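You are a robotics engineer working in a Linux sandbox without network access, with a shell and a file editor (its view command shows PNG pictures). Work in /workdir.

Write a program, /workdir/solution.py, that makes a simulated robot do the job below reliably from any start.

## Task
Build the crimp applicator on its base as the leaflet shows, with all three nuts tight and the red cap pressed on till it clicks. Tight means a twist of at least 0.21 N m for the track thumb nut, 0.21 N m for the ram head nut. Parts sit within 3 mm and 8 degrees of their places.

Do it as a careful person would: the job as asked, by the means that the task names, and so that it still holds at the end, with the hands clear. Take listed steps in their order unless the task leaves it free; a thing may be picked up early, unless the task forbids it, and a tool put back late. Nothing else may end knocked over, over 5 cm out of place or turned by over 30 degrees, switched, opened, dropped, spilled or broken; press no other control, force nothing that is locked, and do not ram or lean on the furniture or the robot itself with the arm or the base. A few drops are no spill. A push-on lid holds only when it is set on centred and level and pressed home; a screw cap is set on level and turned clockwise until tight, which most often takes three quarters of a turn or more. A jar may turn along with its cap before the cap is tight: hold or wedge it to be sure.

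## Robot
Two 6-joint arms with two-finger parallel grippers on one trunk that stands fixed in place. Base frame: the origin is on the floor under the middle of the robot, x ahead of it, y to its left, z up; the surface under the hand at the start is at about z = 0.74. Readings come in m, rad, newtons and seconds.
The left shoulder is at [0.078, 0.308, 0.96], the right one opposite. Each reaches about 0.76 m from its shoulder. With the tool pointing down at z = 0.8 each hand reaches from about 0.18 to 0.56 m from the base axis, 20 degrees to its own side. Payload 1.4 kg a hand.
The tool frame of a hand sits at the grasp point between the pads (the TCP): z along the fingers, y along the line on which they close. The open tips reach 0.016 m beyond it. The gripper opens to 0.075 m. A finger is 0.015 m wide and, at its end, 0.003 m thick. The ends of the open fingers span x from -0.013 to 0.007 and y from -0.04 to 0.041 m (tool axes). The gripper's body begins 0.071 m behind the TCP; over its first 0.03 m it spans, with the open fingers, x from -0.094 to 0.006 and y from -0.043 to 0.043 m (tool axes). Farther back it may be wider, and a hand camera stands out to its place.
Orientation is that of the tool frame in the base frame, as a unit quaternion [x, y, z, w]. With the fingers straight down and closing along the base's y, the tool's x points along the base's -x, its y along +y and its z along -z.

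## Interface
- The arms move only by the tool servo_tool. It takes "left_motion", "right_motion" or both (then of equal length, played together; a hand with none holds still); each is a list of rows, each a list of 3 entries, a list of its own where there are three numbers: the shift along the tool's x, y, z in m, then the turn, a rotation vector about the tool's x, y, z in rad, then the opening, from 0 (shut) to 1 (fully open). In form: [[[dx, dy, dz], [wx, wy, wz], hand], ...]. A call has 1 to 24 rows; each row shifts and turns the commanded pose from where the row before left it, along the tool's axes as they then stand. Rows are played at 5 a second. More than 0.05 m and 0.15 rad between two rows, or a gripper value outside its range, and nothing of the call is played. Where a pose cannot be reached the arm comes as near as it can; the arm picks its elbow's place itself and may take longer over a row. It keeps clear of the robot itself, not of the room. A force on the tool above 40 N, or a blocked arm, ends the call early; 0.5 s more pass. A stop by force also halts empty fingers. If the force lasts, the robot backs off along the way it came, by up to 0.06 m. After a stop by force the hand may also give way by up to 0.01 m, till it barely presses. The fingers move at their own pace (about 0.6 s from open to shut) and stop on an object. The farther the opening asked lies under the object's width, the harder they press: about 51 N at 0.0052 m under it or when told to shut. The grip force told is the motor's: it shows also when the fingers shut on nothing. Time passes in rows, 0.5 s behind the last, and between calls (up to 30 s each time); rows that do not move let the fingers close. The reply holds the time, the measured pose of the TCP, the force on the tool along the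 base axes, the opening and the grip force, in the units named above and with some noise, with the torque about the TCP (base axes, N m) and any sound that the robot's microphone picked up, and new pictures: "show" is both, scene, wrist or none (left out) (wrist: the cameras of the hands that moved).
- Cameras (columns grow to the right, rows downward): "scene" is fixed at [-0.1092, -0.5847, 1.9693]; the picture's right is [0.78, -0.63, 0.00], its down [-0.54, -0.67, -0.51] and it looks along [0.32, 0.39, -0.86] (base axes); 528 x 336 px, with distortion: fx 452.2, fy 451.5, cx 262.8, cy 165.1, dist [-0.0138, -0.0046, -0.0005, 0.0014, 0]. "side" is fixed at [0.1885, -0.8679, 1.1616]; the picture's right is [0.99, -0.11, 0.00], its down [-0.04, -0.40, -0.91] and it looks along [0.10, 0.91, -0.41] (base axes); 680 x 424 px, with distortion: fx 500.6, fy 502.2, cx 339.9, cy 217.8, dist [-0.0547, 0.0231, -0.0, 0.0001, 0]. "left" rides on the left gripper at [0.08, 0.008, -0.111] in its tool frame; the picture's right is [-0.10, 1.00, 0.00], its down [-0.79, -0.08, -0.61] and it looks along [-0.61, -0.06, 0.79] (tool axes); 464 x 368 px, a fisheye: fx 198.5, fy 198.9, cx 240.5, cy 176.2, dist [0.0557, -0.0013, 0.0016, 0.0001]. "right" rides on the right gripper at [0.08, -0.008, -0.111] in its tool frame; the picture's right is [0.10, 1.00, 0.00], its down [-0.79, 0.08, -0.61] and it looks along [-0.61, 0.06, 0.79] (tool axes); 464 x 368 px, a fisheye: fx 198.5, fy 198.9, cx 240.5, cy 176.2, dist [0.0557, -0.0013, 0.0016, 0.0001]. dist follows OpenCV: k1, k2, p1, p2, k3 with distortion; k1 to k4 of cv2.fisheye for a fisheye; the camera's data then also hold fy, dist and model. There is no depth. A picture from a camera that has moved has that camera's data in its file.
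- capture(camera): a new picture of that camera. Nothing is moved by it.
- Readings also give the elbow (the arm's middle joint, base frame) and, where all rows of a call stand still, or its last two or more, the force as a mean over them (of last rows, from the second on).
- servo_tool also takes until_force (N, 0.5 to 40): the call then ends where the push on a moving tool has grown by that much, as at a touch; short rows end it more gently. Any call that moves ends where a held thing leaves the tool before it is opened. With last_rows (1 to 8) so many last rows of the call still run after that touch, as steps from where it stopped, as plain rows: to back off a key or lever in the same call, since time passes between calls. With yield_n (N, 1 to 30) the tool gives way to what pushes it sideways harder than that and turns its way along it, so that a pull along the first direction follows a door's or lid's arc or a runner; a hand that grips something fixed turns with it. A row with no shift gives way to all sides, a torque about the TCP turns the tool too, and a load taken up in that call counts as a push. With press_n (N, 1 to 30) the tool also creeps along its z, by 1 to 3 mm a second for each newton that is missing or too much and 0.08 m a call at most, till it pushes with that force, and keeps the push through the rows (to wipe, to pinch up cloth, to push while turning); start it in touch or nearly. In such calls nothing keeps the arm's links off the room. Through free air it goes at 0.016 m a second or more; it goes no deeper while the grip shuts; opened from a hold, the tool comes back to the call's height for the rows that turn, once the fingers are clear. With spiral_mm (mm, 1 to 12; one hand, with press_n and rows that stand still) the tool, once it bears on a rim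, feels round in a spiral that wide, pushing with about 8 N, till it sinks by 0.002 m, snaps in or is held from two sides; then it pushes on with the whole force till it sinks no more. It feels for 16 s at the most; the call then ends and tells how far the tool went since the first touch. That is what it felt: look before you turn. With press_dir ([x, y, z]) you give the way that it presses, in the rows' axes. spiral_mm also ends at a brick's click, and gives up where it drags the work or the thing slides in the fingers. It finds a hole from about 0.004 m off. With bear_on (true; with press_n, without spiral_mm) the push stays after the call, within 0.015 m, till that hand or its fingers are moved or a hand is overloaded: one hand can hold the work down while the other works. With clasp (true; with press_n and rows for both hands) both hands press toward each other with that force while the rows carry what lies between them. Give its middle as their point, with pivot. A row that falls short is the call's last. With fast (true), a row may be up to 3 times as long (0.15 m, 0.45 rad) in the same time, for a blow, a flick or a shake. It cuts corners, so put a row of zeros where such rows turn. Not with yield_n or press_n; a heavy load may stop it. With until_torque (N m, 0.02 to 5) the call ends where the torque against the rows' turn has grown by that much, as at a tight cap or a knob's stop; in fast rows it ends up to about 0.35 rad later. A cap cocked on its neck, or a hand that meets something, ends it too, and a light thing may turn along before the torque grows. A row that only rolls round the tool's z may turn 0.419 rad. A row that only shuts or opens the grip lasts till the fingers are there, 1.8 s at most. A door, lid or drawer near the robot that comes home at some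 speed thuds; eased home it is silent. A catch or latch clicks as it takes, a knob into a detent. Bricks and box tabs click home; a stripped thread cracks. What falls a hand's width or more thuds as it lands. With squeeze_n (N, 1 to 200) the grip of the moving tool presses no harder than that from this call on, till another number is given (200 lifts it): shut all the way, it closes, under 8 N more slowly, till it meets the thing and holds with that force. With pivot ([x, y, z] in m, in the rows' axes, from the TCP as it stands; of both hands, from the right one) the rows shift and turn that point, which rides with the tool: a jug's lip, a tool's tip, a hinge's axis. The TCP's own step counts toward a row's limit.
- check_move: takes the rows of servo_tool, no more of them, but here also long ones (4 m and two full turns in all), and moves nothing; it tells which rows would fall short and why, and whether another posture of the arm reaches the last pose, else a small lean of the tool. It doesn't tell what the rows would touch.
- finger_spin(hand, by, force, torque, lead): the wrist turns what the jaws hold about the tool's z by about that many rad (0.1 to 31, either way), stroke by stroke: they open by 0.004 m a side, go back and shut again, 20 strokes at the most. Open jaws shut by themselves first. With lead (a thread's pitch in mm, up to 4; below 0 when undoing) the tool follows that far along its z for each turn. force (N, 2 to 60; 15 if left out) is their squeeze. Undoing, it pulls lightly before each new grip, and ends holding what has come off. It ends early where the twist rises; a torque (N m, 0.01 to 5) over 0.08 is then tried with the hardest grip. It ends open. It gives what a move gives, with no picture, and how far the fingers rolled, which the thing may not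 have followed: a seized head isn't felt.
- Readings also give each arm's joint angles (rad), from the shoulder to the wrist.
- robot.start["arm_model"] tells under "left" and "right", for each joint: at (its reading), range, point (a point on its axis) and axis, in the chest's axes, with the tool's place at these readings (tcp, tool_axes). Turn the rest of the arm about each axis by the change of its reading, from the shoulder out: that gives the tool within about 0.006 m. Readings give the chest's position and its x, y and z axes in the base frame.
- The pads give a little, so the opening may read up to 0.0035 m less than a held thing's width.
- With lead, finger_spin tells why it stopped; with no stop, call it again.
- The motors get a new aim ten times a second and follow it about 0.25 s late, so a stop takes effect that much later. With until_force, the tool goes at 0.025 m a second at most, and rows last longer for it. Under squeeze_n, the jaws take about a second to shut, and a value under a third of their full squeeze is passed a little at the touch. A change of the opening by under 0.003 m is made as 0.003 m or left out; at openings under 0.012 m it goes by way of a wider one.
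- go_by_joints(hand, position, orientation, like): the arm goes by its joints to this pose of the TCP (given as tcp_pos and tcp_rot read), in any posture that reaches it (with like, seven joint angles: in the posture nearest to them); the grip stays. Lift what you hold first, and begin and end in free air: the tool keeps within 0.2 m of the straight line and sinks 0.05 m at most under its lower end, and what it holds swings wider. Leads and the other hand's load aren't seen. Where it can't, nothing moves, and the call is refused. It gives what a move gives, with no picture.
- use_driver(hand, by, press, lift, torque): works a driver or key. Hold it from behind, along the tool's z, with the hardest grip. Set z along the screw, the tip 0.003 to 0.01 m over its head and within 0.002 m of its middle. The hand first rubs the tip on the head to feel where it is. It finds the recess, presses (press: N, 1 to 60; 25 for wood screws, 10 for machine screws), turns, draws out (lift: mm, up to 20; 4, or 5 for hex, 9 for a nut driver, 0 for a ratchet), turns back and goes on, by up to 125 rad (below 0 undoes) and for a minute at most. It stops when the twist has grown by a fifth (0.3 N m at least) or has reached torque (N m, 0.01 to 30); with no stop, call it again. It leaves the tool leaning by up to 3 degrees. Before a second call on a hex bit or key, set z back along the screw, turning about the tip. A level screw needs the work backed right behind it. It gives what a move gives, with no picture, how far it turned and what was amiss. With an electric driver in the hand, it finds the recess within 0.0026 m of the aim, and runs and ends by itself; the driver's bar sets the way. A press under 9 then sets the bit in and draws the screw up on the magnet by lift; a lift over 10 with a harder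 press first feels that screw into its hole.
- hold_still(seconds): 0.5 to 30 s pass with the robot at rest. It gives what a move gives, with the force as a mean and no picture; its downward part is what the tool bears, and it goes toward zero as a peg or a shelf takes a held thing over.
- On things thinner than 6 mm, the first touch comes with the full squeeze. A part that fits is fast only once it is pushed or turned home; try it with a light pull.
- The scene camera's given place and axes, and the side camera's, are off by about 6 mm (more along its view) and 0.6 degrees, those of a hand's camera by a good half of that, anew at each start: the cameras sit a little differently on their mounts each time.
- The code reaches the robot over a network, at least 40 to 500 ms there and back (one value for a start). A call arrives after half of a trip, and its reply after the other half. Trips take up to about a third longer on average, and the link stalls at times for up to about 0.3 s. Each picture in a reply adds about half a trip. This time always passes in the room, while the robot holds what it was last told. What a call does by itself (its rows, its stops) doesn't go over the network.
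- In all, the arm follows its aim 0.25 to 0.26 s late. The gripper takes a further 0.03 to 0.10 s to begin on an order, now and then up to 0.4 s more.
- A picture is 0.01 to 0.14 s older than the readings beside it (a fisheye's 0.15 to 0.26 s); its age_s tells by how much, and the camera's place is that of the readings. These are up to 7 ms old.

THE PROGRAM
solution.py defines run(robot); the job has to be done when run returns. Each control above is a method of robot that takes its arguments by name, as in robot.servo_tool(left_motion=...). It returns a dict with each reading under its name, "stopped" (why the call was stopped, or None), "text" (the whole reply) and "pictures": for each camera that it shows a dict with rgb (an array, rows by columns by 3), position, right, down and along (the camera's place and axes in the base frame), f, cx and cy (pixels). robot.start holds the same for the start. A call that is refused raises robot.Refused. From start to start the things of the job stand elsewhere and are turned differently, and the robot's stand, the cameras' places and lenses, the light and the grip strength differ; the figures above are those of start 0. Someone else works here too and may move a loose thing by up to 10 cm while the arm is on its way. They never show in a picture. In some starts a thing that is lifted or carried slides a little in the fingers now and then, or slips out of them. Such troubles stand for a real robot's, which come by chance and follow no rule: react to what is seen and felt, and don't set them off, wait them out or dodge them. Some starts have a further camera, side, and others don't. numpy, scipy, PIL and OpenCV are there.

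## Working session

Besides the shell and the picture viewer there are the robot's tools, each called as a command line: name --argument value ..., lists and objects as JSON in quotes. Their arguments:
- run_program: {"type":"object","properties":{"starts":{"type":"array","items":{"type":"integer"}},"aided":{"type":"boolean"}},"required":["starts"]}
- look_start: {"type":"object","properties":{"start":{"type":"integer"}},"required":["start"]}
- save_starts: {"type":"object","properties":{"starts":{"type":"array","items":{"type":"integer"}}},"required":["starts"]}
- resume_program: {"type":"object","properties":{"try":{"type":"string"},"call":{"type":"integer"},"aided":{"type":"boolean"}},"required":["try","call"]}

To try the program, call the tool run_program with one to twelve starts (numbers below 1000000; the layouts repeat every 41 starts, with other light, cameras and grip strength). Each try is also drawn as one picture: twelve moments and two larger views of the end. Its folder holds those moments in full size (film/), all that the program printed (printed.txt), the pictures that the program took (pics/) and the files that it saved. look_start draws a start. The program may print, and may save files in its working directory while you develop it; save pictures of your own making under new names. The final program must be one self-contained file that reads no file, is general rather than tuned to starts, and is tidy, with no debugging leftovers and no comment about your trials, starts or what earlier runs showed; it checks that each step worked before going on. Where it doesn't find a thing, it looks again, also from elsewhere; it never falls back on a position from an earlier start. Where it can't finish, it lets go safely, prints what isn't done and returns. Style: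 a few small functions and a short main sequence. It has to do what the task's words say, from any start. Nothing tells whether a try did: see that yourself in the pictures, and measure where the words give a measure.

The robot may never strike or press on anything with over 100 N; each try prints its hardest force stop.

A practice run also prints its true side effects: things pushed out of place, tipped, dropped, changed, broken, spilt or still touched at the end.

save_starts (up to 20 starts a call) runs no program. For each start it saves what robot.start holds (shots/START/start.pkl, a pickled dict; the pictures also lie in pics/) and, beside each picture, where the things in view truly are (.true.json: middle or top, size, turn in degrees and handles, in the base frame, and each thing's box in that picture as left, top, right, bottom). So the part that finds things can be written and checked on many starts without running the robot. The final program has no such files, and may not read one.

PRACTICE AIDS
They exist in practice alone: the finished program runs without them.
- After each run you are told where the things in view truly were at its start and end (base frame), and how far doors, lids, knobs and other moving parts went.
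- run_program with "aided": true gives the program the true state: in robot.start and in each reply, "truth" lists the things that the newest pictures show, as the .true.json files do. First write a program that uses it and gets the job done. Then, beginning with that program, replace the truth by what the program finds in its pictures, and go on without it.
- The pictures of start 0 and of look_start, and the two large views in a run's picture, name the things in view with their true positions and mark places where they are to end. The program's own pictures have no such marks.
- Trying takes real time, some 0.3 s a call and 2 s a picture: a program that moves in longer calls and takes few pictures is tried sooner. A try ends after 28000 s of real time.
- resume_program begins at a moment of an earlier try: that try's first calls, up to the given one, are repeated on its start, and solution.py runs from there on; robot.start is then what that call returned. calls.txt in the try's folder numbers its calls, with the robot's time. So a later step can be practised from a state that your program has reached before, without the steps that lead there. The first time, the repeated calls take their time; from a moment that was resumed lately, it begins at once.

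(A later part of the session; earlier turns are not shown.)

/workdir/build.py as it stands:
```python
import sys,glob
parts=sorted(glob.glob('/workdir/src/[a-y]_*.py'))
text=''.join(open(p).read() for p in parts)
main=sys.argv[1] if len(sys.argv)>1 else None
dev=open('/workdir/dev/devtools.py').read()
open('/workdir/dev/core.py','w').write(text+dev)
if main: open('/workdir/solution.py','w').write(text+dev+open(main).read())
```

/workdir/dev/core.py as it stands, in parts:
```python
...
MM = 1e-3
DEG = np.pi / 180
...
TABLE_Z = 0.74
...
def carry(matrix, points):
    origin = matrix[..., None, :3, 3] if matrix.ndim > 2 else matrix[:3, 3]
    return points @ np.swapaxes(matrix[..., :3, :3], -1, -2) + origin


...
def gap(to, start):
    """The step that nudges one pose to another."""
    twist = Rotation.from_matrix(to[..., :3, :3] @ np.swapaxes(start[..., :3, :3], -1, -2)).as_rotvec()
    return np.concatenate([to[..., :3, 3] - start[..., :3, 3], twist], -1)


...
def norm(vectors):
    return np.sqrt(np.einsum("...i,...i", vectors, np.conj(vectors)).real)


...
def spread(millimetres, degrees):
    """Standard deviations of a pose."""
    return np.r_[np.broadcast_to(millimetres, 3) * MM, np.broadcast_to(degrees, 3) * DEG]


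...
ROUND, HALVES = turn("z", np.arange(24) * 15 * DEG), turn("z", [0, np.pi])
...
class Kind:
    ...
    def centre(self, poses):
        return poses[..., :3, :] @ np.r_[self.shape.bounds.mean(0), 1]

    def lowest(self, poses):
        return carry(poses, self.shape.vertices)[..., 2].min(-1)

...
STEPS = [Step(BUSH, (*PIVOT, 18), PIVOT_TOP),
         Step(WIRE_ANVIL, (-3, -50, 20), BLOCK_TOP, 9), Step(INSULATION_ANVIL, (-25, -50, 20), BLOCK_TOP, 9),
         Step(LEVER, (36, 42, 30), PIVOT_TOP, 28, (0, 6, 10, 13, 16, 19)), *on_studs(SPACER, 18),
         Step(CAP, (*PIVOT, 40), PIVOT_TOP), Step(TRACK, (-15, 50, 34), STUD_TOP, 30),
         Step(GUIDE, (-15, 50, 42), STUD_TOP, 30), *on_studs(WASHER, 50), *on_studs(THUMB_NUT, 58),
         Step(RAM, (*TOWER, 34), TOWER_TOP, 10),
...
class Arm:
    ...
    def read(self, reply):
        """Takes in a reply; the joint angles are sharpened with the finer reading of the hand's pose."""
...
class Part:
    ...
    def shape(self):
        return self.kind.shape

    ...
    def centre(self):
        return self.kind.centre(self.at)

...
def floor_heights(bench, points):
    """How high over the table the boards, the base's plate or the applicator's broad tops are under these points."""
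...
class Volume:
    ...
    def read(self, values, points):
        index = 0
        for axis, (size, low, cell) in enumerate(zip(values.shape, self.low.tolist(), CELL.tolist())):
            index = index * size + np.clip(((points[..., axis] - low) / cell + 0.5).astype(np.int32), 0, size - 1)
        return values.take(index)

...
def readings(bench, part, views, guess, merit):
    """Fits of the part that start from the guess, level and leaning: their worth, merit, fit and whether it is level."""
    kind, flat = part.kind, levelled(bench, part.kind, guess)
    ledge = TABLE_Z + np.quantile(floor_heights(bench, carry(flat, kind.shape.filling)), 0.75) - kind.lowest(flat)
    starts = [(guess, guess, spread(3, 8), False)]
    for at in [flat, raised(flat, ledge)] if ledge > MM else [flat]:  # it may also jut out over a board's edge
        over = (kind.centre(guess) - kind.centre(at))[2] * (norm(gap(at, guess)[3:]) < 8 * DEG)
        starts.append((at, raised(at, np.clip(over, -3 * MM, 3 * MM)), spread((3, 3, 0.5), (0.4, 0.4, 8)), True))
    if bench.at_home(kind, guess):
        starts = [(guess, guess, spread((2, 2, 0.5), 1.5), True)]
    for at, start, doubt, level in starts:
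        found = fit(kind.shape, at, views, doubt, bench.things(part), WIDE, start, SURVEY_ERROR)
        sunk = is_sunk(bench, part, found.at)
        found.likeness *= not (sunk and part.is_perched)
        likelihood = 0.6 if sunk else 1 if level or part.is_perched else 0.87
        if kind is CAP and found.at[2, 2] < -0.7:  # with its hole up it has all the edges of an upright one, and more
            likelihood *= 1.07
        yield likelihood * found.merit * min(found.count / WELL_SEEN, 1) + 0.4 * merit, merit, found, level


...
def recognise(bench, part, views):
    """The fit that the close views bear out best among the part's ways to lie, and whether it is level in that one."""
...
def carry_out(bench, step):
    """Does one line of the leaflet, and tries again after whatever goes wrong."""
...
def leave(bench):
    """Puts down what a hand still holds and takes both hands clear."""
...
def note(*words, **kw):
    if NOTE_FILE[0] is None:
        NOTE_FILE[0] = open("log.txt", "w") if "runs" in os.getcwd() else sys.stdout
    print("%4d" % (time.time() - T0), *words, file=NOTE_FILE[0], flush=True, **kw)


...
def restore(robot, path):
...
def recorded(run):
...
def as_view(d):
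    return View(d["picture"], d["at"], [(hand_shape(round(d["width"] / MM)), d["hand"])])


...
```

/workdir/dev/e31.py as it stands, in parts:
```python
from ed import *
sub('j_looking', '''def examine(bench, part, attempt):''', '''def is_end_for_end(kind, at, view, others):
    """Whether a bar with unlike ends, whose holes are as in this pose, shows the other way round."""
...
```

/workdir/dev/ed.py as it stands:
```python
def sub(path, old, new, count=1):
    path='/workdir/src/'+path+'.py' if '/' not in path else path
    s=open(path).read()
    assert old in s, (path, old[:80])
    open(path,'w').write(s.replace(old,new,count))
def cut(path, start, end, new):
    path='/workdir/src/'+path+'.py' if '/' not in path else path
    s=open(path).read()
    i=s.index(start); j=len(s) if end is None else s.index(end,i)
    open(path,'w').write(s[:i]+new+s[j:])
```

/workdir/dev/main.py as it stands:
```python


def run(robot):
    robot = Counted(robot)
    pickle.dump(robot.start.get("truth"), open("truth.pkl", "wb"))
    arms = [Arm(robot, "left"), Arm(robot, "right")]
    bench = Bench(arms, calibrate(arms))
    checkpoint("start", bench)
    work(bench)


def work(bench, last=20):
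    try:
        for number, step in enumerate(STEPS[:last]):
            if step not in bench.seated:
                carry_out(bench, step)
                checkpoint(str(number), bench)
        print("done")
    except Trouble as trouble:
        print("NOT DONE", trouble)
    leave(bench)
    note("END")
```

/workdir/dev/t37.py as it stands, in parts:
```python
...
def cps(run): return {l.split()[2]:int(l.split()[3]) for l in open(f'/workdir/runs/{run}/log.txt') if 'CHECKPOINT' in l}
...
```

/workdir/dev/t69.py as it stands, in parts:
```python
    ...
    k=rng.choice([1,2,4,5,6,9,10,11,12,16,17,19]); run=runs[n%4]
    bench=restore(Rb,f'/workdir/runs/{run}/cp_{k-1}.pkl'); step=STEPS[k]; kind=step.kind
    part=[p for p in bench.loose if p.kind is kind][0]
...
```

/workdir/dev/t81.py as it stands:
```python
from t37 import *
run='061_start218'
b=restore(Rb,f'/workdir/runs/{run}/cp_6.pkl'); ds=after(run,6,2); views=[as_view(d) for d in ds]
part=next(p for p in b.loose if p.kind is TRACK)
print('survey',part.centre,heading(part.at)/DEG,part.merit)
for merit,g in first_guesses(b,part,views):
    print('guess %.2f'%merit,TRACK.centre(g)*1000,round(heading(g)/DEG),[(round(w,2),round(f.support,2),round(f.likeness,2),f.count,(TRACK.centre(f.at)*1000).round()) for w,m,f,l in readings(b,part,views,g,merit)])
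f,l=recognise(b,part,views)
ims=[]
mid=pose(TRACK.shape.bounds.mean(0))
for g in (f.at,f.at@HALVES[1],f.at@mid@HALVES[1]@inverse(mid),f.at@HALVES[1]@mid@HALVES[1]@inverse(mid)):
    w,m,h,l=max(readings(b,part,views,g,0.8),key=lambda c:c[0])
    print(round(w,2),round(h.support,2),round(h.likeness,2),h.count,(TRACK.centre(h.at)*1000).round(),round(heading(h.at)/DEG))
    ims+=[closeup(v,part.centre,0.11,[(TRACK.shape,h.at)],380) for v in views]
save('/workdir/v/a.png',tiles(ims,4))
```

```bash
cd /workdir && cut -c1-170 runs/063_start218/log.txt | sed -n 7,32p; sed -n 60,244p src/i_planning.py
```

```text
   6 STEP 7 feed track attempt 1
  37   choices 30 [(1.26, 0.46, 0.71, 'f', 2), (1.08, 0.4, 0.58, 'f', 2), (1.07, 0.38, 0.47, 'f', 2), (1.0, 0.32, 0.46, 'f', 0)]
  37   examined feed track 0.46 like 0.71 331 moved 1.2 False 
  38 plan feed track share 0.0 lean 0 0.7 [('left', 1, 2, 0.0, 0, [0.47, 0.17, 0.78], [0.0, 0.0, 1.0])]
  48   hover 0.55 like 0.75 88 [-0.05 -0.53 -0.07 -0.3   0.08  0.18]
  49    reach [-0.11  0.89  0.23  0.07  0.    0.08] [ 0.5 -1.   0.6]
  50   shut [-0.01  0.64  0.22  0.11  0.02  0.05] width 41.8 of 42.0
  52   held 0.47 like 0.64 84 [ 0.89  0.12  0.09 -0.24 -0.13  0.12]
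  55   lifted [-4.39  1.66 42.05  0.45  1.32  0.06] [ 0.5  0.3 -3.8] w 41.8
  55   ends 1.12 0.70 73
  60   base 0.48 166 [-0.79  0.96  1.03 -0.09 -0.17 -0.07]
  60   held 0.43 like 0.84 97 [-0.06  0.13 -0.15  0.5  -0.27 -0.07]
  62   peck aim [ 0.12 -0.04 -0.01] got [-0.27 -1.03 -0.05] h -1.2 F [-0.7 -0.4  3. ]
  65   peck aim [ 0.07  0.33 -0.04] got [-1.96  0.22 -0.17] h -14.0 F [ 0.8 -0.7 -2.2]
  69   lower [-1.35  0.24 -0.13] h -1.8 F [ 0.1 -0.8  1.8]
  71   base first 0.33 0.33 0.33
  71   base 0.33 389 [-0.77  1.22  0.2   0.44 -0.18  0.02]
  72   seat 94 [-0.34  0.23 -0.5   0.2  -0.03 -0.22] like 0.84 [0.55 0.33 0.27 0.19 0.25 0.25 0.2  0.16 0.07 0.12 0.12 0.1  0.06 0.16 0.16]
  72   ends 1.41 0.98 82
  73 END
    hands = at @ kind.alike @ holds[:, None]
    fine = np.isfinite(own)[:, None] & (hands[..., 2, 2] < -0.2)
    for width in np.unique(widths):
        some = fine & (widths == width)[:, None]
        heights = hands[some][:, 2, :3] @ hand_with_camera(round((width + slack) / MM)).vertices.T
        fine[some] = heights.min(1) + hands[some][:, 2, 3] > level + 0.7 * MM
    return fine


class Station:
    """A pose of a part, and what it costs each arm to hold it there by each grasp in each of its like poses."""

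    def __init__(self, bench, kind, at, things, slack, lift, fine=None):
        self.bench, self.kind, self.at, self.things, self.slack, self.lift = bench, kind, at, things, slack, lift
        self.rows = np.argwhere(above(TABLE_Z, kind, at, slack) if fine is None else fine)
        self.hands = at @ kind.alike[self.rows[:, 1]] @ grasps(kind)[0][self.rows[:, 0]]
        self.postures = np.array([posture_costs(arm, self.hands, lift) for arm in bench.arms])
        self.squeezes, self.checked = np.zeros(len(self.rows)), np.zeros(len(grasps(kind)[0]), bool)
        self.update()

    def update(self):
        self.costs = np.full((2, len(self.checked), len(self.kind.alike)), np.inf, np.float32)
        self.costs[:, self.rows[:, 0], self.rows[:, 1]] = self.postures + self.squeezes
        self.least = self.costs.min(2)

    def check(self, grasp):
        """Adds what the things round about cost to this grasp and its neighbours in tilt. Tells if that was news."""
        if self.checked[grasp]:
            return False
        family = np.arange(len(self.checked)) // 12 == grasp // 12
        some = family[self.rows[:, 0]] & np.isfinite(self.postures).any(0)
        width = grasps(self.kind)[1][grasp] + self.slack
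        self.squeezes[some] = squeeze_costs(self.hands[some], width, self.bench.floor(), self.things, self.lift)
        self.checked |= family
        self.update()
        return True

    def best(self):
        """The least cost of holding the part here, with the arm and the grasp that have it."""
        while True:
            costs = self.least + grasps(self.kind)[2]
            arm, grasp = np.unravel_index(costs.argmin(), costs.shape)
            if np.isinf(costs.min()) or not self.check(grasp):
                return costs.min(), arm, grasp

    def hand(self, arm, grasp):
        return self.at @ self.kind.alike[self.costs[arm, grasp].argmin()] @ grasps(self.kind)[0][grasp]


def free_spots(bench, part):
    """Level places with room round them: the best in the middle, on the left and on the right."""
    front = bench.first_base[0, 3] - 0.21
    spots = np.array([(x, y, TABLE_Z) for x in np.arange(front + 0.05, 0.5, 0.015) for y in np.arange(-0.42, 0.43, 0.015)])
    size = norm(np.ptp(part.shape.bounds, axis=0)) / 2
    level = np.ones(len(spots), bool)
    for board, at in bench.floor()[1:]:
        outside = (np.abs(carry(inverse(at), spots)[:, :2]) - board.bounds[1, :2]).max(1)
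        spots[outside < 0, 2] += BOARD_TOP * MM
        level &= np.abs(outside) > size + 12 * MM
    probes = np.vstack([carry(at, shape.probes) for shape, at in bench.things(part)[1:]])
    room = cKDTree(probes[probes[:, 2] < TABLE_Z + 0.08, :2]).query(spots[:, :2])[0] - size
    spots, room = spots[level & (room > 12 * MM)], room[level & (room > 12 * MM)]
    wishes = [(0.33, 0.0), (0.38, 0.23), (0.38, -0.23), (0.46, 0.33), (0.46, -0.33)]
    best = {(0.4 * norm(spots[:, :2] - wish) - np.minimum(room, 0.06)).argmin() for wish in wishes if len(spots)}
    return spots[sorted(best)]


def stopovers(bench, part):
    """The poses in which the part may be set down."""
    kind, things, stations = part.kind, bench.things(part), []
    for rest in kind.rests:
        level = abs(rest[2, 2]) > 0.9
        if kind.is_round and not level and part.at[2, 2] > 0.7:
            continue
        yaws = ROUND[:1] if kind.is_round and level else ROUND[:12] if level and kind.alike is HALVES else ROUND
        fine = above(0, kind, kind.resting(np.zeros(3), rest), TAKING_SLACK)
        for spot, yaw in itertools.product(free_spots(bench, part), yaws):
            stations.append(Station(bench, kind, kind.resting(spot, yaw @ rest), things, TAKING_SLACK, 30 * MM, fine))
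    return stations


@dataclass
class Move:
    """An arm takes a part by the hold and brings it to its seat with a spin, or else to a stopover."""
    arm: Arm
    hold: np.ndarray
    width: float
    slack: float
    spin: np.ndarray = None
    stopover: np.ndarray = None


def cheapest_chain(stations, own, direct):
    """The cheapest legs from the first station to the second, and their cost.

    A leg is (from, to, arm, grasp on taking, grasp on leaving). The two grasps differ where the part is let go
    of while it leans a little, to settle by itself.
    """
    least, slop = np.array([station.least for station in stations]), stations[0].kind.slop
    numbers, slops = np.arange(len(own)), np.arange(-slop, slop + 1)
    neighbours = numbers - numbers % len(TILTS) + (numbers + slops[:, None]) % len(TILTS)
    leavings = least[..., neighbours] + SLOP_COST * np.abs(slops)[:, None] + REGRASP_COST
    leavings[1] = np.where(slops[:, None] == 0, least[1][:, None], np.inf)
    to_go, legs, best_leavings = np.full(len(stations), np.inf), {}, leavings.min(2)
    to_go[1] = 0
    for first in [False] * 3 * (len(stations) > 2) + [True]:
        arrivals = best_leavings + to_go[:, None, None]
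        arrivals[:1 + (first and not direct)] = np.inf
        totals = least + arrivals.min(0) + own
        for start in np.flatnonzero((totals.min((1, 2)) < to_go - 1e-6) & ((np.arange(len(stations)) == 0) == first)):
            arm, grasp = divmod(totals[start].argmin(), len(own))
            end = arrivals[:, arm, grasp].argmin()
            legs[start] = start, end, arm, grasp, neighbours[leavings[end, arm, :, grasp].argmin(), grasp]
            to_go[start] = totals[start, arm, grasp]
    chain = [legs[0]] if 0 in legs else []
    while chain and chain[-1][1] != 1:
        chain.append(legs[chain[-1][1]])
    return chain, to_go[0]


def first_station(bench, part, things, slack=TAKING_SLACK):
    """The station where the part lies. One that leans too much for the fingers is taken as if it leaned less."""
    middle, twist, options = pose(part.centre), gap(levelled(bench, part.kind, part.at), part.at)[3:], []
    for share in (0,) if part.level else (0, 0.3, 0.6, 0.9):
        at = nudged(middle, share * np.r_[0, 0, 1.5 * MM, twist]) @ inverse(middle) @ part.at
        station = Station(bench, part.kind, at, things, slack, bench.lift(part))
        options.append((station.best()[0] + 12 * share, share, station))
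    return min(options, key=lambda option: option[0])[1:]


def checked_chain(bench, part, stations, own, direct):
    """The cheapest chain whose grasps have room; stopovers are added to the stations when they may pay."""
    while True:
        chain, cost = cheapest_chain(stations, own, direct)
        if any([stations[start].check(taking) | stations[end].check(leaving) for start, end, _, taking, leaving in chain]):
            continue
        if len(stations) > 2 or cost < REGRASP_COST + 3 or not (more := stopovers(bench, part)):
            return chain, cost
        stations += more


def best_move(bench, part, step, whim, slack):
    """The first move of the best way to get the part to its place, or None; the more whim, the likelier another way."""
    kind, things = part.kind, bench.things(part)
    _, widths, own = grasps(kind)
    own = own + whim * np.repeat(bench.dice.uniform(size=len(own) // 4), 4)
    part.at = kind.squared(part.at @ kind.alike[(part.at @ kind.alike)[:, 2, 2].round(3).argmax()])
    share, first = first_station(bench, part, things, slack)
    if np.isinf(first.best()[0]):
        return None
    stations, seat, best = [first, None], raised(bench.base @ step.seat, 2 * MM), (np.inf, None)
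    for angle, lean in zip(step.leans, step.leanings):
        if best[0] > angle * LEAN_COST + 3:
            stations[1] = Station(bench, kind, seat @ lean, things, LEAVING_SLACK, step.descent)
            chain, cost = checked_chain(bench, part, stations, own, not share)
            if cost + angle * LEAN_COST < best[0]:
                note("plan", kind.name, "share %.1f lean %d" % (share, angle), "%.1f" % cost, [(bench.arms[a].side, g // 192, g // 48 % 4, (g % 48 * 7.5 + 180) % 360 - 180, h - g, stations[e].at[:3, 3].round(2).tolist(), stations[e].at[2, :3].round(1).tolist()) for _, e, a, g, h in np.array(chain).tolist()])
                _, end, arm, taking, leaving = chain[0]
                hold = inverse(part.at) @ first.hand(arm, taking)
                move = Move(bench.arms[arm], hold, widths[taking], max(slack, LEAVING_SLACK))
                there = stations[end].hand(arm, leaving) @ inverse(hold)
                if end == 1:
                    move.spin = inverse(seat) @ there
                else:
                    move.stopover = raised(there, kind.lowest(stations[end].at) - kind.lowest(there))
                best = cost + angle * LEAN_COST, move
    return best[1]


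def plan(bench, part, step, whim=0):
    """The best move; for a part that is hemmed in, with the fingers barely open or even brushing what is beside it."""
    for slack in (TAKING_SLACK, LEAVING_SLACK, 1 * MM):
        if move := best_move(bench, part, step, whim, slack):
            return move
    raise Trouble(f"no grasp takes the {part.kind.name} to its place")


def handiest(bench, arm, poses, slack, lift):
    """The number of the pose to which the arm can best bring the part as it holds it, or None."""
    hands = poses @ inverse(arm.load.in_hand)
    costs = posture_costs(arm, hands, lift)
    costs[carry(hands, hand_with_camera(round((arm.width + slack) / MM)).vertices)[..., 2].min(1) < TABLE_Z - MM] = np.inf
    some = np.argsort(costs)[:min(np.isfinite(costs).sum(), 60)]
    costs = costs[some] + squeeze_costs(hands[some], arm.width + slack, bench.floor()[:1], bench.things(), lift)
    return some[costs.argmin()] if np.isfinite(costs).any() else None
```

```bash
cd /workdir && cat > dev/m_exp.py <<'EOF'


def run(robot):
    global recognise
    bench = restore(robot, "/workdir/runs/061_start218/cp_6.pkl")
    for arm in bench.arms:
        arm.read(robot.start)
    true_recognise = recognise
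    def wrong_once(bench, part, views):
        run.__globals__["recognise"] = true_recognise
        found, level = true_recognise(bench, part, views)
        found.at = found.at @ HALVES[1]
        part.at = found.at
        return found, level
    run.__globals__["recognise"] = wrong_once
    carry_out(bench, STEPS[7])
    leave(bench)
    note("END")
EOF
python build.py dev/m_exp.py
```

```text
(no output)
```

resume_program --try "061_start218" --call 283

```text
start 218: the program ran to its end; ended at 650 s after 31 calls; force stops 0; side effects: none; picture: runs/064_start218/film.png
truly, at the start (base frame, m): applicator base middle [0.485, 0.12, 0.778], turned -90.0 degrees; track spacer middle [0.358, 0.345, 0.756], turned -59.0 degrees; drag washer middle [0.409, 0.378, 0.752], turned 87.0 degrees; track spacer middle [0.416, 0.304, 0.756], turned -48.0 degrees; drag washer middle [0.375, 0.263, 0.749], turned -12.0 degrees; feed track middle [0.3, 0.451, 0.753], turned 121.0 degrees; strip guide middle [0.41, 0.455, 0.752], turned -90.0 degrees; pivot bush middle [0.527, 0.36, 0.754], turned -90.0 degrees; feed lever middle [0.492, 0.424, 0.753], turned -134.0 degrees; applicator ram middle [0.435, -0.067, 0.761], turned 174.0 degrees; wire anvil middle [0.448, -0.119, 0.761], turned 132.0 degrees; wire crimper middle [0.527, -0.165, 0.779], turned -90.0 degrees; insulation anvil middle [0.357, -0.285, 0.761], turned -18.0 degrees; insulation crimper middle [0.527, -0.235, 0.779], turned -90.0 degrees; wire dial middle [0.302, -0.047, 0.753], turned -21.0 degrees; insulation dial middle [0.367, -0.13, 0.753], turned -88.0 degrees
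truly, at the end (base frame, m): applicator base middle [0.485, 0.12, 0.778], turned -90.0 degrees; track spacer middle [0.469, 0.2, 0.766], turned -33.0 degrees; drag washer middle [0.409, 0.378, 0.752], turned 87.0 degrees; track spacer middle [0.47, 0.14, 0.766], turned 122.0 degrees; drag washer middle [0.375, 0.263, 0.749], turned -12.0 degrees; feed track middle [0.47, 0.159, 0.779], turned -90.0 degrees; strip guide middle [0.41, 0.455, 0.752], turned -90.0 degrees; pivot bush middle [0.52, 0.191, 0.764], turned -119.0 degrees; feed lever middle [0.521, 0.163, 0.775], turned -90.0 degrees; applicator ram middle [0.436, -0.065, 0.761], turned 175.0 degrees; wire anvil middle [0.482, 0.071, 0.773], turned 90.0 degrees; wire crimper middle [0.527, -0.165, 0.779], turned -90.0 degrees; insulation anvil middle [0.46, 0.07, 0.773], turned 90.0 degrees; insulation crimper middle [0.527, -0.235, 0.779], turned -90.0 degrees; wire dial middle [0.302, -0.047, 0.753], turned -21.0 degrees; insulation dial middle [0.367, -0.13, 0.753], turned -88.0 degrees
feed track: the feed track is held end for end
```

```bash
cd /workdir/dev && cat > e33.py <<'EOF'
from ed import *
sub('j_looking', '''    ledge = TABLE_Z + np.quantile(floor_heights(bench, carry(flat, kind.shape.filling)), 0.75) - kind.lowest(flat)
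''', '''    ledge = TABLE_Z + floor_heights(bench, kind.centre(flat) + 6 * MM * ROUND[:, :3, 0]).max() - kind.lowest(flat)
''')
EOF
python e33.py && cd .. && python build.py dev/main.py && cd dev && OMP_NUM_THREADS=1 python t81.py | grep choices; cat > t85.py <<'EOF'
"""Old against new recognise, for parts near a board's edge."""
from t37 import *
import glob, core_old
for m in (core,core_old): m.note=lambda *a,**k:None
half=int(sys.argv[1]); n=0
for path in sorted(glob.glob('/workdir/runs/0[56]*_start*/cp_19.pkl'))[half::2]:
    run=path.split('/')[3]; c=cps(run); R=None
    for k in range(1,20):
        if str(k-1) not in c: continue
        b=restore(Rb,f'/workdir/runs/{run}/cp_{k-1}.pkl'); kind=STEPS[k].kind
        parts=sorted((p for p in b.loose if p.kind is kind and p.merit),key=lambda p:-p.merit)
        if not parts or b.stale: continue
        h=floor_heights(b,parts[0].centre+8*MM*ROUND[:,:3,0])
        if np.ptp(h)<MM: continue
        R=R or recorded(run); ds=[d for d in R if d['call']>c[str(k-1)]][:2]
        f,l=recognise(b,parts[0],[as_view(d) for d in ds])
        bo=core_old.restore(Rb,f'/workdir/runs/{run}/cp_{k-1}.pkl'); po=bo.loose[b.loose.index(parts[0])]
        g,m=core_old.recognise(bo,po,[core_old.as_view(d) for d in ds]); n+=1
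        apart=np.abs(gap(f.at@kind.alike,g.at)/spread(1.5,4)).max(-1).min()
        if apart>1 or l!=m:
            ts=[t for t in ds[0]['truth'] or [] if kind.name.split()[-1] in t['name'] and kind.name.split()[0] in t['name']]
            t=min(ts,key=lambda t:norm(np.array(t['centre'])-kind.centre(f.at))) if ts else None
            print(run,kind.name,*['| %.2f %s z%.0f tilt %.0f'%(x.merit,y,kind.centre(x.at)[2]*1000,np.arccos(np.clip(x.at[2,2],-1,1))/DEG) for x,y in ((g,m),(f,l))],t and (t['centre'][2],t['tilt']),flush=True)
print(n,'cases')
EOF
(OMP_NUM_THREADS=1 timeout 560 python t85.py 0 > o7.txt 2>&1 & OMP_NUM_THREADS=1 timeout 560 python t85.py 1 > o3.txt 2>&1; wait); cat o7.txt o3.txt
```

```text
   2   choices 13 [(1.51, 0.42, 0.78, 'L', 0), (1.45, 0.38, 0.77, 'L', 0), (1.23, 0.32, 0.59, 'L', 0), (1.22, 0.3, 0.61, 'L', 0)]
061_start218 feed track | 1.17 True z746 tilt 1 | 1.20 True z752 tilt 0 None
061_start218 wire dial | 1.48 False z755 tilt 0 | 1.48 True z753 tilt 0 None
51 cases
058_start164 drag washer | 1.40 True z752 tilt 0 | 1.41 True z752 tilt 0 (0.752, 0)
44 cases
```

run_program --starts '[220,221,222,223,224,225,226,227,228,229]' --aided false

```text
start 220: the program ran to its end; ended at 2561 s after 1152 calls; force stops 0; side effects: none; picture: runs/065_start220/film.png
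truly, at the start (base frame, m): applicator base middle [0.585, 0.02, 0.778], turned -90.0 degrees; track spacer middle [0.387, 0.354, 0.748], turned 52.0 degrees; drag washer middle [0.495, 0.26, 0.752], turned -90.0 degrees; track spacer middle [0.417, 0.176, 0.756], turned -17.0 degrees; drag washer middle [0.498, 0.22, 0.752], turned 47.0 degrees; feed track middle [0.44, 0.355, 0.753], turned -90.0 degrees; strip guide middle [0.51, 0.355, 0.752], turned -90.0 degrees; pivot bush middle [0.738, 0.089, 0.746], turned 162.0 degrees; feed lever middle [0.609, 0.392, 0.753], turned -142.0 degrees; applicator ram middle [0.586, -0.175, 0.8], turned -90.0 degrees; wire anvil middle [0.434, -0.212, 0.761], turned 26.0 degrees; wire crimper middle [0.627, -0.265, 0.779], turned -90.0 degrees; insulation anvil middle [0.476, -0.415, 0.749], turned 69.0 degrees; insulation crimper middle [0.627, -0.335, 0.779], turned -90.0 degrees; wire dial middle [0.471, -0.155, 0.753], turned -121.0 degrees; insulation dial middle [0.493, -0.228, 0.753], turned 67.0 degrees
truly, at the end (base frame, m): applicator base middle [0.585, 0.02, 0.778], turned -90.0 degrees; track spacer middle [0.57, 0.04, 0.766], turned 48.0 degrees; drag washer middle [0.569, 0.1, 0.794], turned 93.0 degrees; track spacer middle [0.57, 0.099, 0.766], turned -42.0 degrees; drag washer middle [0.57, 0.04, 0.794], turned -123.0 degrees; feed track middle [0.57, 0.059, 0.779], turned -90.0 degrees; strip guide middle [0.569, 0.07, 0.786], turned 90.0 degrees; pivot bush middle [0.621, 0.09, 0.764], turned 109.0 degrees; feed lever middle [0.621, 0.063, 0.775], turned -90.0 degrees; applicator ram middle [0.59, -0.029, 0.824], turned -91.0 degrees; wire anvil middle [0.582, -0.03, 0.773], turned 89.0 degrees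; wire crimper middle [0.581, -0.029, 0.827], turned -91.0 degrees; insulation anvil middle [0.56, -0.03, 0.773], turned 89.0 degrees; insulation crimper middle [0.559, -0.029, 0.826], turned -92.0 degrees; wire dial middle [0.616, -0.03, 0.847], turned 49.0 degrees; insulation dial middle [0.617, -0.029, 0.857], turned 102.0 degrees
feed track: the base is not where it was
ram: the right camera can't get a view
ram: the right camera can't get a view
ram: the right camera can't get a view
wire dial: stopped in row 10 (right hand): the held thing left the tool; the commanded pose is now the measured one
wire dial: stopped in row 5 (right hand): the held thing left the tool; the commanded pose is now the measured one
insulation dial: stopped in row 6 (right hand): the held thing left the tool; the commanded pose is now the measured one
done

start 221: the program ran to its end; ended at 1905 s after 779 calls; force stops 0; side effects: none; picture: runs/065_start221/film.png
truly, at the start (base frame, m): applicator base middle [0.485, -0.08, 0.778], turned -90.0 degrees; track spacer middle [0.29, 0.173, 0.748], turned -167.0 degrees; drag washer middle [0.395, 0.16, 0.752], turned -90.0 degrees; track spacer middle [0.567, 0.217, 0.756], turned -32.0 degrees; drag washer middle [0.3, 0.069, 0.75], turned -39.0 degrees; feed track middle [0.34, 0.255, 0.753], turned -90.0 degrees; strip guide middle [0.41, 0.255, 0.752], turned -90.0 degrees; pivot bush middle [0.589, 0.033, 0.746], turned 126.0 degrees; feed lever middle [0.451, 0.088, 0.753], turned -62.0 degrees; applicator ram middle [0.462, -0.232, 0.763], turned -86.0 degrees; wire anvil middle [0.455, -0.365, 0.763], turned -90.0 degrees; wire crimper middle [0.527, -0.365, 0.779], turned -90.0 degrees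; insulation anvil middle [0.39, -0.489, 0.761], turned 76.0 degrees; insulation crimper middle [0.527, -0.435, 0.779], turned -90.0 degrees; wire dial middle [0.312, -0.288, 0.753], turned 107.0 degrees; insulation dial middle [0.344, -0.364, 0.753], turned -89.0 degrees
truly, at the end (base frame, m): applicator base middle [0.485, -0.08, 0.778], turned -90.0 degrees; track spacer middle [0.47, 0.0, 0.766], turned 59.0 degrees; drag washer middle [0.47, 0.0, 0.794], turned -133.0 degrees; track spacer middle [0.47, -0.06, 0.766], turned -68.0 degrees; drag washer middle [0.47, -0.06, 0.794], turned 179.0 degrees; feed track middle [0.469, -0.041, 0.779], turned -90.0 degrees; strip guide middle [0.47, -0.029, 0.786], turned -90.0 degrees; pivot bush middle [0.521, -0.01, 0.764], turned 124.0 degrees; feed lever middle [0.521, -0.036, 0.775], turned -90.0 degrees; applicator ram middle [0.49, -0.13, 0.824], turned -89.0 degrees; wire anvil middle [0.482, -0.13, 0.773], turned -90.0 degrees; wire crimper middle [0.465, -0.119, 0.789], turned 19.0 degrees; insulation anvil middle [0.46, -0.13, 0.773], turned -90.0 degrees; insulation crimper middle [0.46, -0.13, 0.826], turned -90.0 degrees; wire dial middle [0.516, -0.13, 0.847], turned -177.0 degrees; insulation dial middle [0.515, -0.13, 0.857], turned 116.0 degrees
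done

start 222: the program ran to its end; ended at 1797 s after 791 calls; force stops 0; side effects: none; picture: runs/065_start222/film.png
truly, at the start (base frame, m): applicator base middle [0.485, -0.08, 0.778], turned -90.0 degrees; track spacer middle [0.289, 0.21, 0.748], turned -82.0 degrees; drag washer middle [0.409, 0.17, 0.752], turned -75.0 degrees; track spacer middle [0.35, 0.135, 0.756], turned -36.0 degrees; drag washer middle [0.29, 0.103, 0.748], turned -161.0 degrees; feed track middle [0.341, 0.26, 0.753], turned -90.0 degrees; strip guide middle [0.411, 0.26, 0.752], turned -90.0 degrees; pivot bush middle [0.527, 0.164, 0.754], turned -90.0 degrees; feed lever middle [0.491, 0.276, 0.753], turned 35.0 degrees; applicator ram middle [0.443, -0.205, 0.757], turned -111.0 degrees; wire anvil middle [0.419, -0.354, 0.761], turned 154.0 degrees; wire crimper middle [0.527, -0.365, 0.779], turned -90.0 degrees; insulation anvil middle [0.363, -0.416, 0.761], turned -72.0 degrees; insulation crimper middle [0.527, -0.435, 0.779], turned -90.0 degrees; wire dial middle [0.321, -0.348, 0.753], turned 136.0 degrees; insulation dial middle [0.439, -0.298, 0.753], turned 161.0 degrees
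truly, at the end (base frame, m): applicator base middle [0.485, -0.08, 0.778], turned -90.0 degrees; track spacer middle [0.47, 0.0, 0.766], turned 134.0 degrees; drag washer middle [0.47, 0.001, 0.794], turned -124.0 degrees; track spacer middle [0.47, -0.06, 0.766], turned -60.0 degrees; drag washer middle [0.47, -0.06, 0.794], turned -9.0 degrees; feed track middle [0.469, -0.04, 0.779], turned -90.0 degrees; strip guide middle [0.469, -0.029, 0.786], turned -90.0 degrees; pivot bush middle [0.521, -0.01, 0.764], turned -126.0 degrees; feed lever middle [0.521, -0.036, 0.775], turned -90.0 degrees; applicator ram middle [0.49, -0.129, 0.824], turned -90.0 degrees; wire anvil middle [0.482, -0.13, 0.773], turned 90.0 degrees; wire crimper middle [0.482, -0.13, 0.827], turned 90.0 degrees; insulation anvil middle [0.46, -0.13, 0.773], turned 90.0 degrees; insulation crimper middle [0.46, -0.13, 0.827], turned -90.0 degrees; wire dial middle [0.516, -0.13, 0.847], turned -131.0 degrees; insulation dial middle [0.516, -0.13, 0.857], turned -9.0 degrees
done

start 223: the program ran to its end; ended at 2221 s after 1011 calls; force stops 0; side effects: none; picture: runs/065_start223/film.png
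truly, at the start (base frame, m): applicator base middle [0.535, -0.03, 0.778], turned -90.0 degrees; track spacer middle [0.323, 0.284, 0.75], turned 95.0 degrees; drag washer middle [0.438, 0.211, 0.752], turned -90.0 degrees; track spacer middle [0.568, 0.267, 0.756], turned -104.0 degrees; drag washer middle [0.436, 0.131, 0.752], turned -177.0 degrees; feed track middle [0.383, 0.306, 0.753], turned -90.0 degrees; strip guide middle [0.453, 0.306, 0.752], turned -90.0 degrees; pivot bush middle [0.637, 0.022, 0.746], turned -111.0 degrees; feed lever middle [0.53, 0.361, 0.753], turned -93.0 degrees; applicator ram middle [0.536, -0.225, 0.8], turned -90.0 degrees; wire anvil middle [0.491, -0.184, 0.761], turned 103.0 degrees; wire crimper middle [0.577, -0.315, 0.779], turned -90.0 degrees; insulation anvil middle [0.387, -0.465, 0.749], turned 88.0 degrees; insulation crimper middle [0.577, -0.385, 0.779], turned -90.0 degrees; wire dial middle [0.418, -0.244, 0.753], turned -75.0 degrees; insulation dial middle [0.408, -0.313, 0.753], turned -62.0 degrees
truly, at the end (base frame, m): applicator base middle [0.535, -0.03, 0.778], turned -90.0 degrees; track spacer middle [0.52, -0.01, 0.766], turned -172.0 degrees; drag washer middle [0.52, -0.01, 0.794], turned 44.0 degrees; track spacer middle [0.52, 0.05, 0.766], turned -134.0 degrees; drag washer middle [0.52, 0.05, 0.794], turned -19.0 degrees; feed track middle [0.52, 0.009, 0.779], turned -90.0 degrees; strip guide middle [0.52, 0.02, 0.786], turned -90.0 degrees; pivot bush middle [0.57, 0.04, 0.764], turned -149.0 degrees; feed lever middle [0.571, 0.013, 0.775], turned -90.0 degrees; applicator ram middle [0.54, -0.08, 0.824], turned -91.0 degrees; wire anvil middle [0.532, -0.08, 0.773], turned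 90.0 degrees; wire crimper middle [0.531, -0.079, 0.827], turned -91.0 degrees; insulation anvil middle [0.51, -0.08, 0.773], turned -90.0 degrees; insulation crimper middle [0.51, -0.079, 0.826], turned -91.0 degrees; wire dial middle [0.566, -0.08, 0.847], turned -12.0 degrees; insulation dial middle [0.566, -0.08, 0.857], turned 8.0 degrees
track spacer: the track spacer is not where it was
feed track: the base is not where it was
thumb nut: the thumb nut is not where it was
done

start 224: the program ran to its end; ended at 1660 s after 774 calls; force stops 0; side effects: none; picture: runs/065_start224/film.png
truly, at the start (base frame, m): applicator base middle [0.485, -0.03, 0.778], turned -90.0 degrees; track spacer middle [0.335, 0.205, 0.756], turned -90.0 degrees; drag washer middle [0.412, 0.205, 0.752], turned 159.0 degrees; track spacer middle [0.329, 0.173, 0.756], turned 11.0 degrees; drag washer middle [0.346, 0.116, 0.752], turned 54.0 degrees; feed track middle [0.341, 0.3, 0.753], turned -90.0 degrees; strip guide middle [0.411, 0.3, 0.752], turned -90.0 degrees; pivot bush middle [0.527, 0.205, 0.754], turned -90.0 degrees; feed lever middle [0.502, 0.295, 0.753], turned 76.0 degrees; applicator ram middle [0.312, -0.274, 0.76], turned 70.0 degrees; wire anvil middle [0.47, -0.27, 0.761], turned 179.0 degrees; wire crimper middle [0.527, -0.315, 0.779], turned -90.0 degrees; insulation anvil middle [0.339, -0.459, 0.753], turned 31.0 degrees; insulation crimper middle [0.527, -0.385, 0.779], turned -90.0 degrees; wire dial middle [0.294, -0.203, 0.751], turned 103.0 degrees; insulation dial middle [0.363, -0.21, 0.753], turned 63.0 degrees
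truly, at the end (base frame, m): applicator base middle [0.485, -0.03, 0.778], turned -90.0 degrees; track spacer middle [0.47, 0.05, 0.766], turned -134.0 degrees; drag washer middle [0.47, 0.05, 0.794], turned 106.0 degrees; track spacer middle [0.47, -0.011, 0.766], turned -153.0 degrees; drag washer middle [0.47, -0.01, 0.794], turned -134.0 degrees; feed track middle [0.469, 0.009, 0.779], turned -90.0 degrees; strip guide middle [0.47, 0.02, 0.786], turned -90.0 degrees; pivot bush middle [0.521, 0.041, 0.764], turned -122.0 degrees; feed lever middle [0.521, 0.014, 0.775], turned -90.0 degrees; applicator ram middle [0.49, -0.079, 0.824], turned -91.0 degrees; wire anvil middle [0.482, -0.08, 0.773], turned 90.0 degrees; wire crimper middle [0.481, -0.079, 0.827], turned -91.0 degrees; insulation anvil middle [0.46, -0.08, 0.773], turned 90.0 degrees; insulation crimper middle [0.459, -0.079, 0.827], turned -91.0 degrees; wire dial middle [0.516, -0.079, 0.847], turned -19.0 degrees; insulation dial middle [0.516, -0.08, 0.857], turned -98.0 degrees
done

start 225: the program ran to its end; ended at 2505 s after 1167 calls; force stops 0; side effects: none; picture: runs/065_start225/film.png
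truly, at the start (base frame, m): applicator base middle [0.485, -0.03, 0.778], turned -90.0 degrees; track spacer middle [0.291, 0.197, 0.752], turned 132.0 degrees; drag washer middle [0.395, 0.21, 0.752], turned -90.0 degrees; track spacer middle [0.507, 0.145, 0.756], turned -36.0 degrees; drag washer middle [0.52, 0.267, 0.752], turned 7.0 degrees; feed track middle [0.34, 0.305, 0.753], turned -90.0 degrees; strip guide middle [0.41, 0.305, 0.752], turned -90.0 degrees; pivot bush middle [0.527, 0.21, 0.754], turned -90.0 degrees; feed lever middle [0.447, 0.389, 0.749], turned -180.0 degrees; applicator ram middle [0.405, -0.219, 0.761], turned 155.0 degrees; wire anvil middle [0.416, -0.303, 0.761], turned 10.0 degrees; wire crimper middle [0.527, -0.315, 0.779], turned -90.0 degrees; insulation anvil middle [0.366, -0.458, 0.753], turned 145.0 degrees; insulation crimper middle [0.527, -0.385, 0.779], turned -90.0 degrees; wire dial middle [0.295, -0.31, 0.752], turned 77.0 degrees; insulation dial middle [0.356, -0.278, 0.753], turned -163.0 degrees
truly, at the end (base frame, m): applicator base middle [0.485, -0.03, 0.778], turned -90.0 degrees; track spacer middle [0.47, -0.01, 0.766], turned -100.0 degrees; drag washer middle [0.469, 0.05, 0.794], turned 60.0 degrees; track spacer middle [0.47, 0.05, 0.766], turned -46.0 degrees; drag washer middle [0.47, -0.009, 0.794], turned -32.0 degrees; feed track middle [0.469, 0.01, 0.779], turned -90.0 degrees; strip guide middle [0.469, 0.021, 0.786], turned -90.0 degrees; pivot bush middle [0.521, 0.04, 0.764], turned 64.0 degrees; feed lever middle [0.52, 0.014, 0.775], turned -90.0 degrees; applicator ram middle [0.49, -0.079, 0.824], turned -91.0 degrees; wire anvil middle [0.482, -0.08, 0.773], turned 90.0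 degrees; wire crimper middle [0.482, -0.08, 0.827], turned -91.0 degrees; insulation anvil middle [0.46, -0.08, 0.773], turned -90.0 degrees; insulation crimper middle [0.46, -0.079, 0.827], turned -91.0 degrees; wire dial middle [0.517, -0.08, 0.847], turned -31.0 degrees; insulation dial middle [0.516, -0.08, 0.857], turned -100.0 degrees
track spacer: stopped in row 7 (right hand): the held thing left the tool; the commanded pose is now the measured one
feed track: stopped in row 6 (left hand): the held thing left the tool; the commanded pose is now the measured one
strip guide: stopped in row 6 (left hand): the held thing left the tool; the commanded pose is now the measured one
thumb nut: stopped in row 6 (right hand): the held thing left the tool; the commanded pose is now the measured one
thumb nut: the thumb nut is not between the fingers
thumb nut: the thumb nut is not in its seat
thumb nut: the thumb nut is not under the hand
wire crimper: stopped in row 8 (right hand): the held thing left the tool; the commanded pose is now the measured one
done

start 226: the program ran to its end; ended at 1793 s after 870 calls; force stops 0; side effects: none; picture: runs/065_start226/film.png
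truly, at the start (base frame, m): applicator base middle [0.535, -0.03, 0.778], turned -90.0 degrees; track spacer middle [0.408, 0.206, 0.756], turned 179.0 degrees; drag washer middle [0.506, 0.254, 0.752], turned -176.0 degrees; track spacer middle [0.418, 0.171, 0.756], turned -74.0 degrees; drag washer middle [0.487, 0.116, 0.75], turned 176.0 degrees; feed track middle [0.39, 0.305, 0.753], turned -90.0 degrees; strip guide middle [0.46, 0.305, 0.752], turned -90.0 degrees; pivot bush middle [0.577, 0.21, 0.754], turned -90.0 degrees; feed lever middle [0.59, 0.272, 0.753], turned -131.0 degrees; applicator ram middle [0.536, -0.225, 0.8], turned -90.0 degrees; wire anvil middle [0.442, -0.236, 0.761], turned 74.0 degrees; wire crimper middle [0.577, -0.315, 0.779], turned -90.0 degrees; insulation anvil middle [0.337, -0.343, 0.753], turned -46.0 degrees; insulation crimper middle [0.577, -0.385, 0.779], turned -90.0 degrees; wire dial middle [0.358, -0.23, 0.753], turned -12.0 degrees; insulation dial middle [0.452, -0.191, 0.753], turned -157.0 degrees
truly, at the end (base frame, m): applicator base middle [0.535, -0.03, 0.778], turned -90.0 degrees; track spacer middle [0.52, 0.05, 0.766], turned -138.0 degrees; drag washer middle [0.52, 0.05, 0.794], turned -175.0 degrees; track spacer middle [0.52, -0.009, 0.766], turned -96.0 degrees; drag washer middle [0.52, -0.01, 0.794], turned -151.0 degrees; feed track middle [0.519, 0.01, 0.779], turned -90.0 degrees; strip guide middle [0.52, 0.02, 0.786], turned -89.0 degrees; pivot bush middle [0.571, 0.04, 0.764], turned -73.0 degrees; feed lever middle [0.571, 0.014, 0.775], turned -90.0 degrees; applicator ram middle [0.54, -0.08, 0.824], turned -90.0 degrees; wire anvil middle [0.532, -0.08, 0.773], turned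 90.0 degrees; wire crimper middle [0.531, -0.079, 0.827], turned -90.0 degrees; insulation anvil middle [0.51, -0.08, 0.773], turned 90.0 degrees; insulation crimper middle [0.51, -0.079, 0.826], turned -90.0 degrees; wire dial middle [0.566, -0.079, 0.847], turned -102.0 degrees; insulation dial middle [0.567, -0.079, 0.857], turned -10.0 degrees
feed lever: the right arm can't reach there
wire crimper: stopped in row 6 (right hand): the held thing left the tool; the commanded pose is now the measured one
done

start 227: the program ran to its end; ended at 1689 s after 751 calls; force stops 0; side effects: none; picture: runs/065_start227/film.png
truly, at the start (base frame, m): applicator base middle [0.485, -0.08, 0.778], turned -90.0 degrees; track spacer middle [0.287, 0.204, 0.748], turned -2.0 degrees; drag washer middle [0.406, 0.177, 0.752], turned 26.0 degrees; track spacer middle [0.314, 0.127, 0.756], turned 88.0 degrees; drag washer middle [0.37, 0.065, 0.749], turned -31.0 degrees; feed track middle [0.34, 0.255, 0.753], turned -90.0 degrees; strip guide middle [0.41, 0.255, 0.752], turned -90.0 degrees; pivot bush middle [0.598, 0.035, 0.746], turned 28.0 degrees; feed lever middle [0.458, 0.096, 0.753], turned -162.0 degrees; applicator ram middle [0.31, -0.247, 0.761], turned -169.0 degrees; wire anvil middle [0.496, -0.332, 0.761], turned 83.0 degrees; wire crimper middle [0.527, -0.365, 0.779], turned -90.0 degrees; insulation anvil middle [0.424, -0.387, 0.761], turned -109.0 degrees; insulation crimper middle [0.527, -0.435, 0.779], turned -90.0 degrees; wire dial middle [0.402, -0.246, 0.753], turned 177.0 degrees; insulation dial middle [0.303, -0.367, 0.753], turned 135.0 degrees
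truly, at the end (base frame, m): applicator base middle [0.485, -0.08, 0.778], turned -90.0 degrees; track spacer middle [0.47, 0.0, 0.766], turned 67.0 degrees; drag washer middle [0.47, 0.0, 0.794], turned -176.0 degrees; track spacer middle [0.471, -0.06, 0.766], turned -157.0 degrees; drag washer middle [0.469, -0.06, 0.794], turned -156.0 degrees; feed track middle [0.469, -0.041, 0.779], turned -90.0 degrees; strip guide middle [0.47, -0.03, 0.786], turned -90.0 degrees; pivot bush middle [0.521, -0.011, 0.764], turned 21.0 degrees; feed lever middle [0.521, -0.038, 0.775], turned -90.0 degrees; applicator ram middle [0.49, -0.129, 0.824], turned -91.0 degrees; wire anvil middle [0.482, -0.13, 0.773], turned 89.0 degrees; wire crimper middle [0.482, -0.129, 0.827], turned 89.0 degrees; insulation anvil middle [0.46, -0.13, 0.773], turned -91.0 degrees; insulation crimper middle [0.46, -0.129, 0.827], turned -91.0 degrees; wire dial middle [0.516, -0.13, 0.847], turned 109.0 degrees; insulation dial middle [0.516, -0.13, 0.857], turned 19.0 degrees
done

start 228: the program ran to its end; ended at 1809 s after 792 calls; force stops 0; side effects: none; picture: runs/065_start228/film.png
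truly, at the start (base frame, m): applicator base middle [0.485, 0.07, 0.778], turned -90.0 degrees; track spacer middle [0.339, 0.321, 0.756], turned 4.0 degrees; drag washer middle [0.403, 0.322, 0.752], turned 73.0 degrees; track spacer middle [0.51, 0.363, 0.756], turned 59.0 degrees; drag washer middle [0.421, 0.227, 0.752], turned -107.0 degrees; feed track middle [0.34, 0.405, 0.753], turned -90.0 degrees; strip guide middle [0.41, 0.405, 0.752], turned -90.0 degrees; pivot bush middle [0.527, 0.31, 0.754], turned -90.0 degrees; feed lever middle [0.507, 0.448, 0.753], turned 133.0 degrees; applicator ram middle [0.331, -0.121, 0.761], turned -132.0 degrees; wire anvil middle [0.418, -0.147, 0.761], turned 126.0 degrees; wire crimper middle [0.527, -0.215, 0.779], turned -90.0 degrees; insulation anvil middle [0.308, -0.371, 0.744], turned 178.0 degrees; insulation crimper middle [0.527, -0.285, 0.779], turned -90.0 degrees; wire dial middle [0.384, -0.07, 0.75], turned -160.0 degrees; insulation dial middle [0.305, -0.18, 0.753], turned -131.0 degrees
truly, at the end (base frame, m): applicator base middle [0.485, 0.07, 0.778], turned -90.0 degrees; track spacer middle [0.47, 0.09, 0.766], turned -35.0 degrees; drag washer middle [0.469, 0.09, 0.794], turned -122.0 degrees; track spacer middle [0.47, 0.15, 0.766], turned -175.0 degrees; drag washer middle [0.469, 0.15, 0.794], turned 95.0 degrees; feed track middle [0.469, 0.11, 0.779], turned -90.0 degrees; strip guide middle [0.47, 0.121, 0.786], turned 90.0 degrees; pivot bush middle [0.52, 0.14, 0.764], turned 69.0 degrees; feed lever middle [0.521, 0.113, 0.775], turned -90.0 degrees; applicator ram middle [0.49, 0.021, 0.824], turned -91.0 degrees; wire anvil middle [0.482, 0.02, 0.773], turned 91.0 degrees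; wire crimper middle [0.481, 0.021, 0.827], turned -91.0 degrees; insulation anvil middle [0.46, 0.02, 0.773], turned -90.0 degrees; insulation crimper middle [0.459, 0.021, 0.826], turned -91.0 degrees; wire dial middle [0.516, 0.02, 0.847], turned 109.0 degrees; insulation dial middle [0.516, 0.02, 0.857], turned -65.0 degrees
done

start 229: the program ran to its end; ended at 1764 s after 807 calls; force stops 0; side effects: none; picture: runs/065_start229/film.png
truly, at the start (base frame, m): applicator base middle [0.485, -0.08, 0.778], turned -90.0 degrees; track spacer middle [0.291, 0.227, 0.752], turned -11.0 degrees; drag washer middle [0.401, 0.179, 0.752], turned -146.0 degrees; track spacer middle [0.505, 0.243, 0.756], turned 75.0 degrees; drag washer middle [0.411, 0.062, 0.748], turned -116.0 degrees; feed track middle [0.34, 0.255, 0.753], turned -90.0 degrees; strip guide middle [0.41, 0.255, 0.752], turned -90.0 degrees; pivot bush middle [0.601, 0.038, 0.746], turned 139.0 degrees; feed lever middle [0.57, 0.228, 0.753], turned -142.0 degrees; applicator ram middle [0.486, -0.275, 0.8], turned -90.0 degrees; wire anvil middle [0.421, -0.34, 0.761], turned 152.0 degrees; wire crimper middle [0.527, -0.365, 0.779], turned -90.0 degrees; insulation anvil middle [0.286, -0.411, 0.753], turned -86.0 degrees; insulation crimper middle [0.527, -0.435, 0.779], turned -90.0 degrees; wire dial middle [0.362, -0.251, 0.753], turned -151.0 degrees; insulation dial middle [0.322, -0.325, 0.753], turned -132.0 degrees
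truly, at the end (base frame, m): applicator base middle [0.485, -0.08, 0.778], turned -90.0 degrees; track spacer middle [0.469, -0.06, 0.766], turned 158.0 degrees; drag washer middle [0.47, 0.0, 0.794], turned 27.0 degrees; track spacer middle [0.47, 0.0, 0.766], turned 24.0 degrees; drag washer middle [0.47, -0.06, 0.794], turned 113.0 degrees; feed track middle [0.469, -0.04, 0.779], turned -90.0 degrees; strip guide middle [0.47, -0.029, 0.786], turned -90.0 degrees; pivot bush middle [0.521, -0.01, 0.764], turned 143.0 degrees; feed lever middle [0.521, -0.038, 0.775], turned -90.0 degrees; applicator ram middle [0.49, -0.13, 0.824], turned -89.0 degrees; wire anvil middle [0.482, -0.13, 0.773], turned 90.0 degrees; wire crimper middle [0.481, -0.131, 0.827], turned 91.0 degrees; insulation anvil middle [0.46, -0.13, 0.773], turned 90.0 degrees; insulation crimper middle [0.46, -0.131, 0.826], turned -89.0 degrees; wire dial middle [0.516, -0.13, 0.847], turned 128.0 degrees; insulation dial middle [0.516, -0.13, 0.857], turned 141.0 degrees
track spacer: the track spacer is not under the hand
head nut: the head nut is not under the hand
done
```

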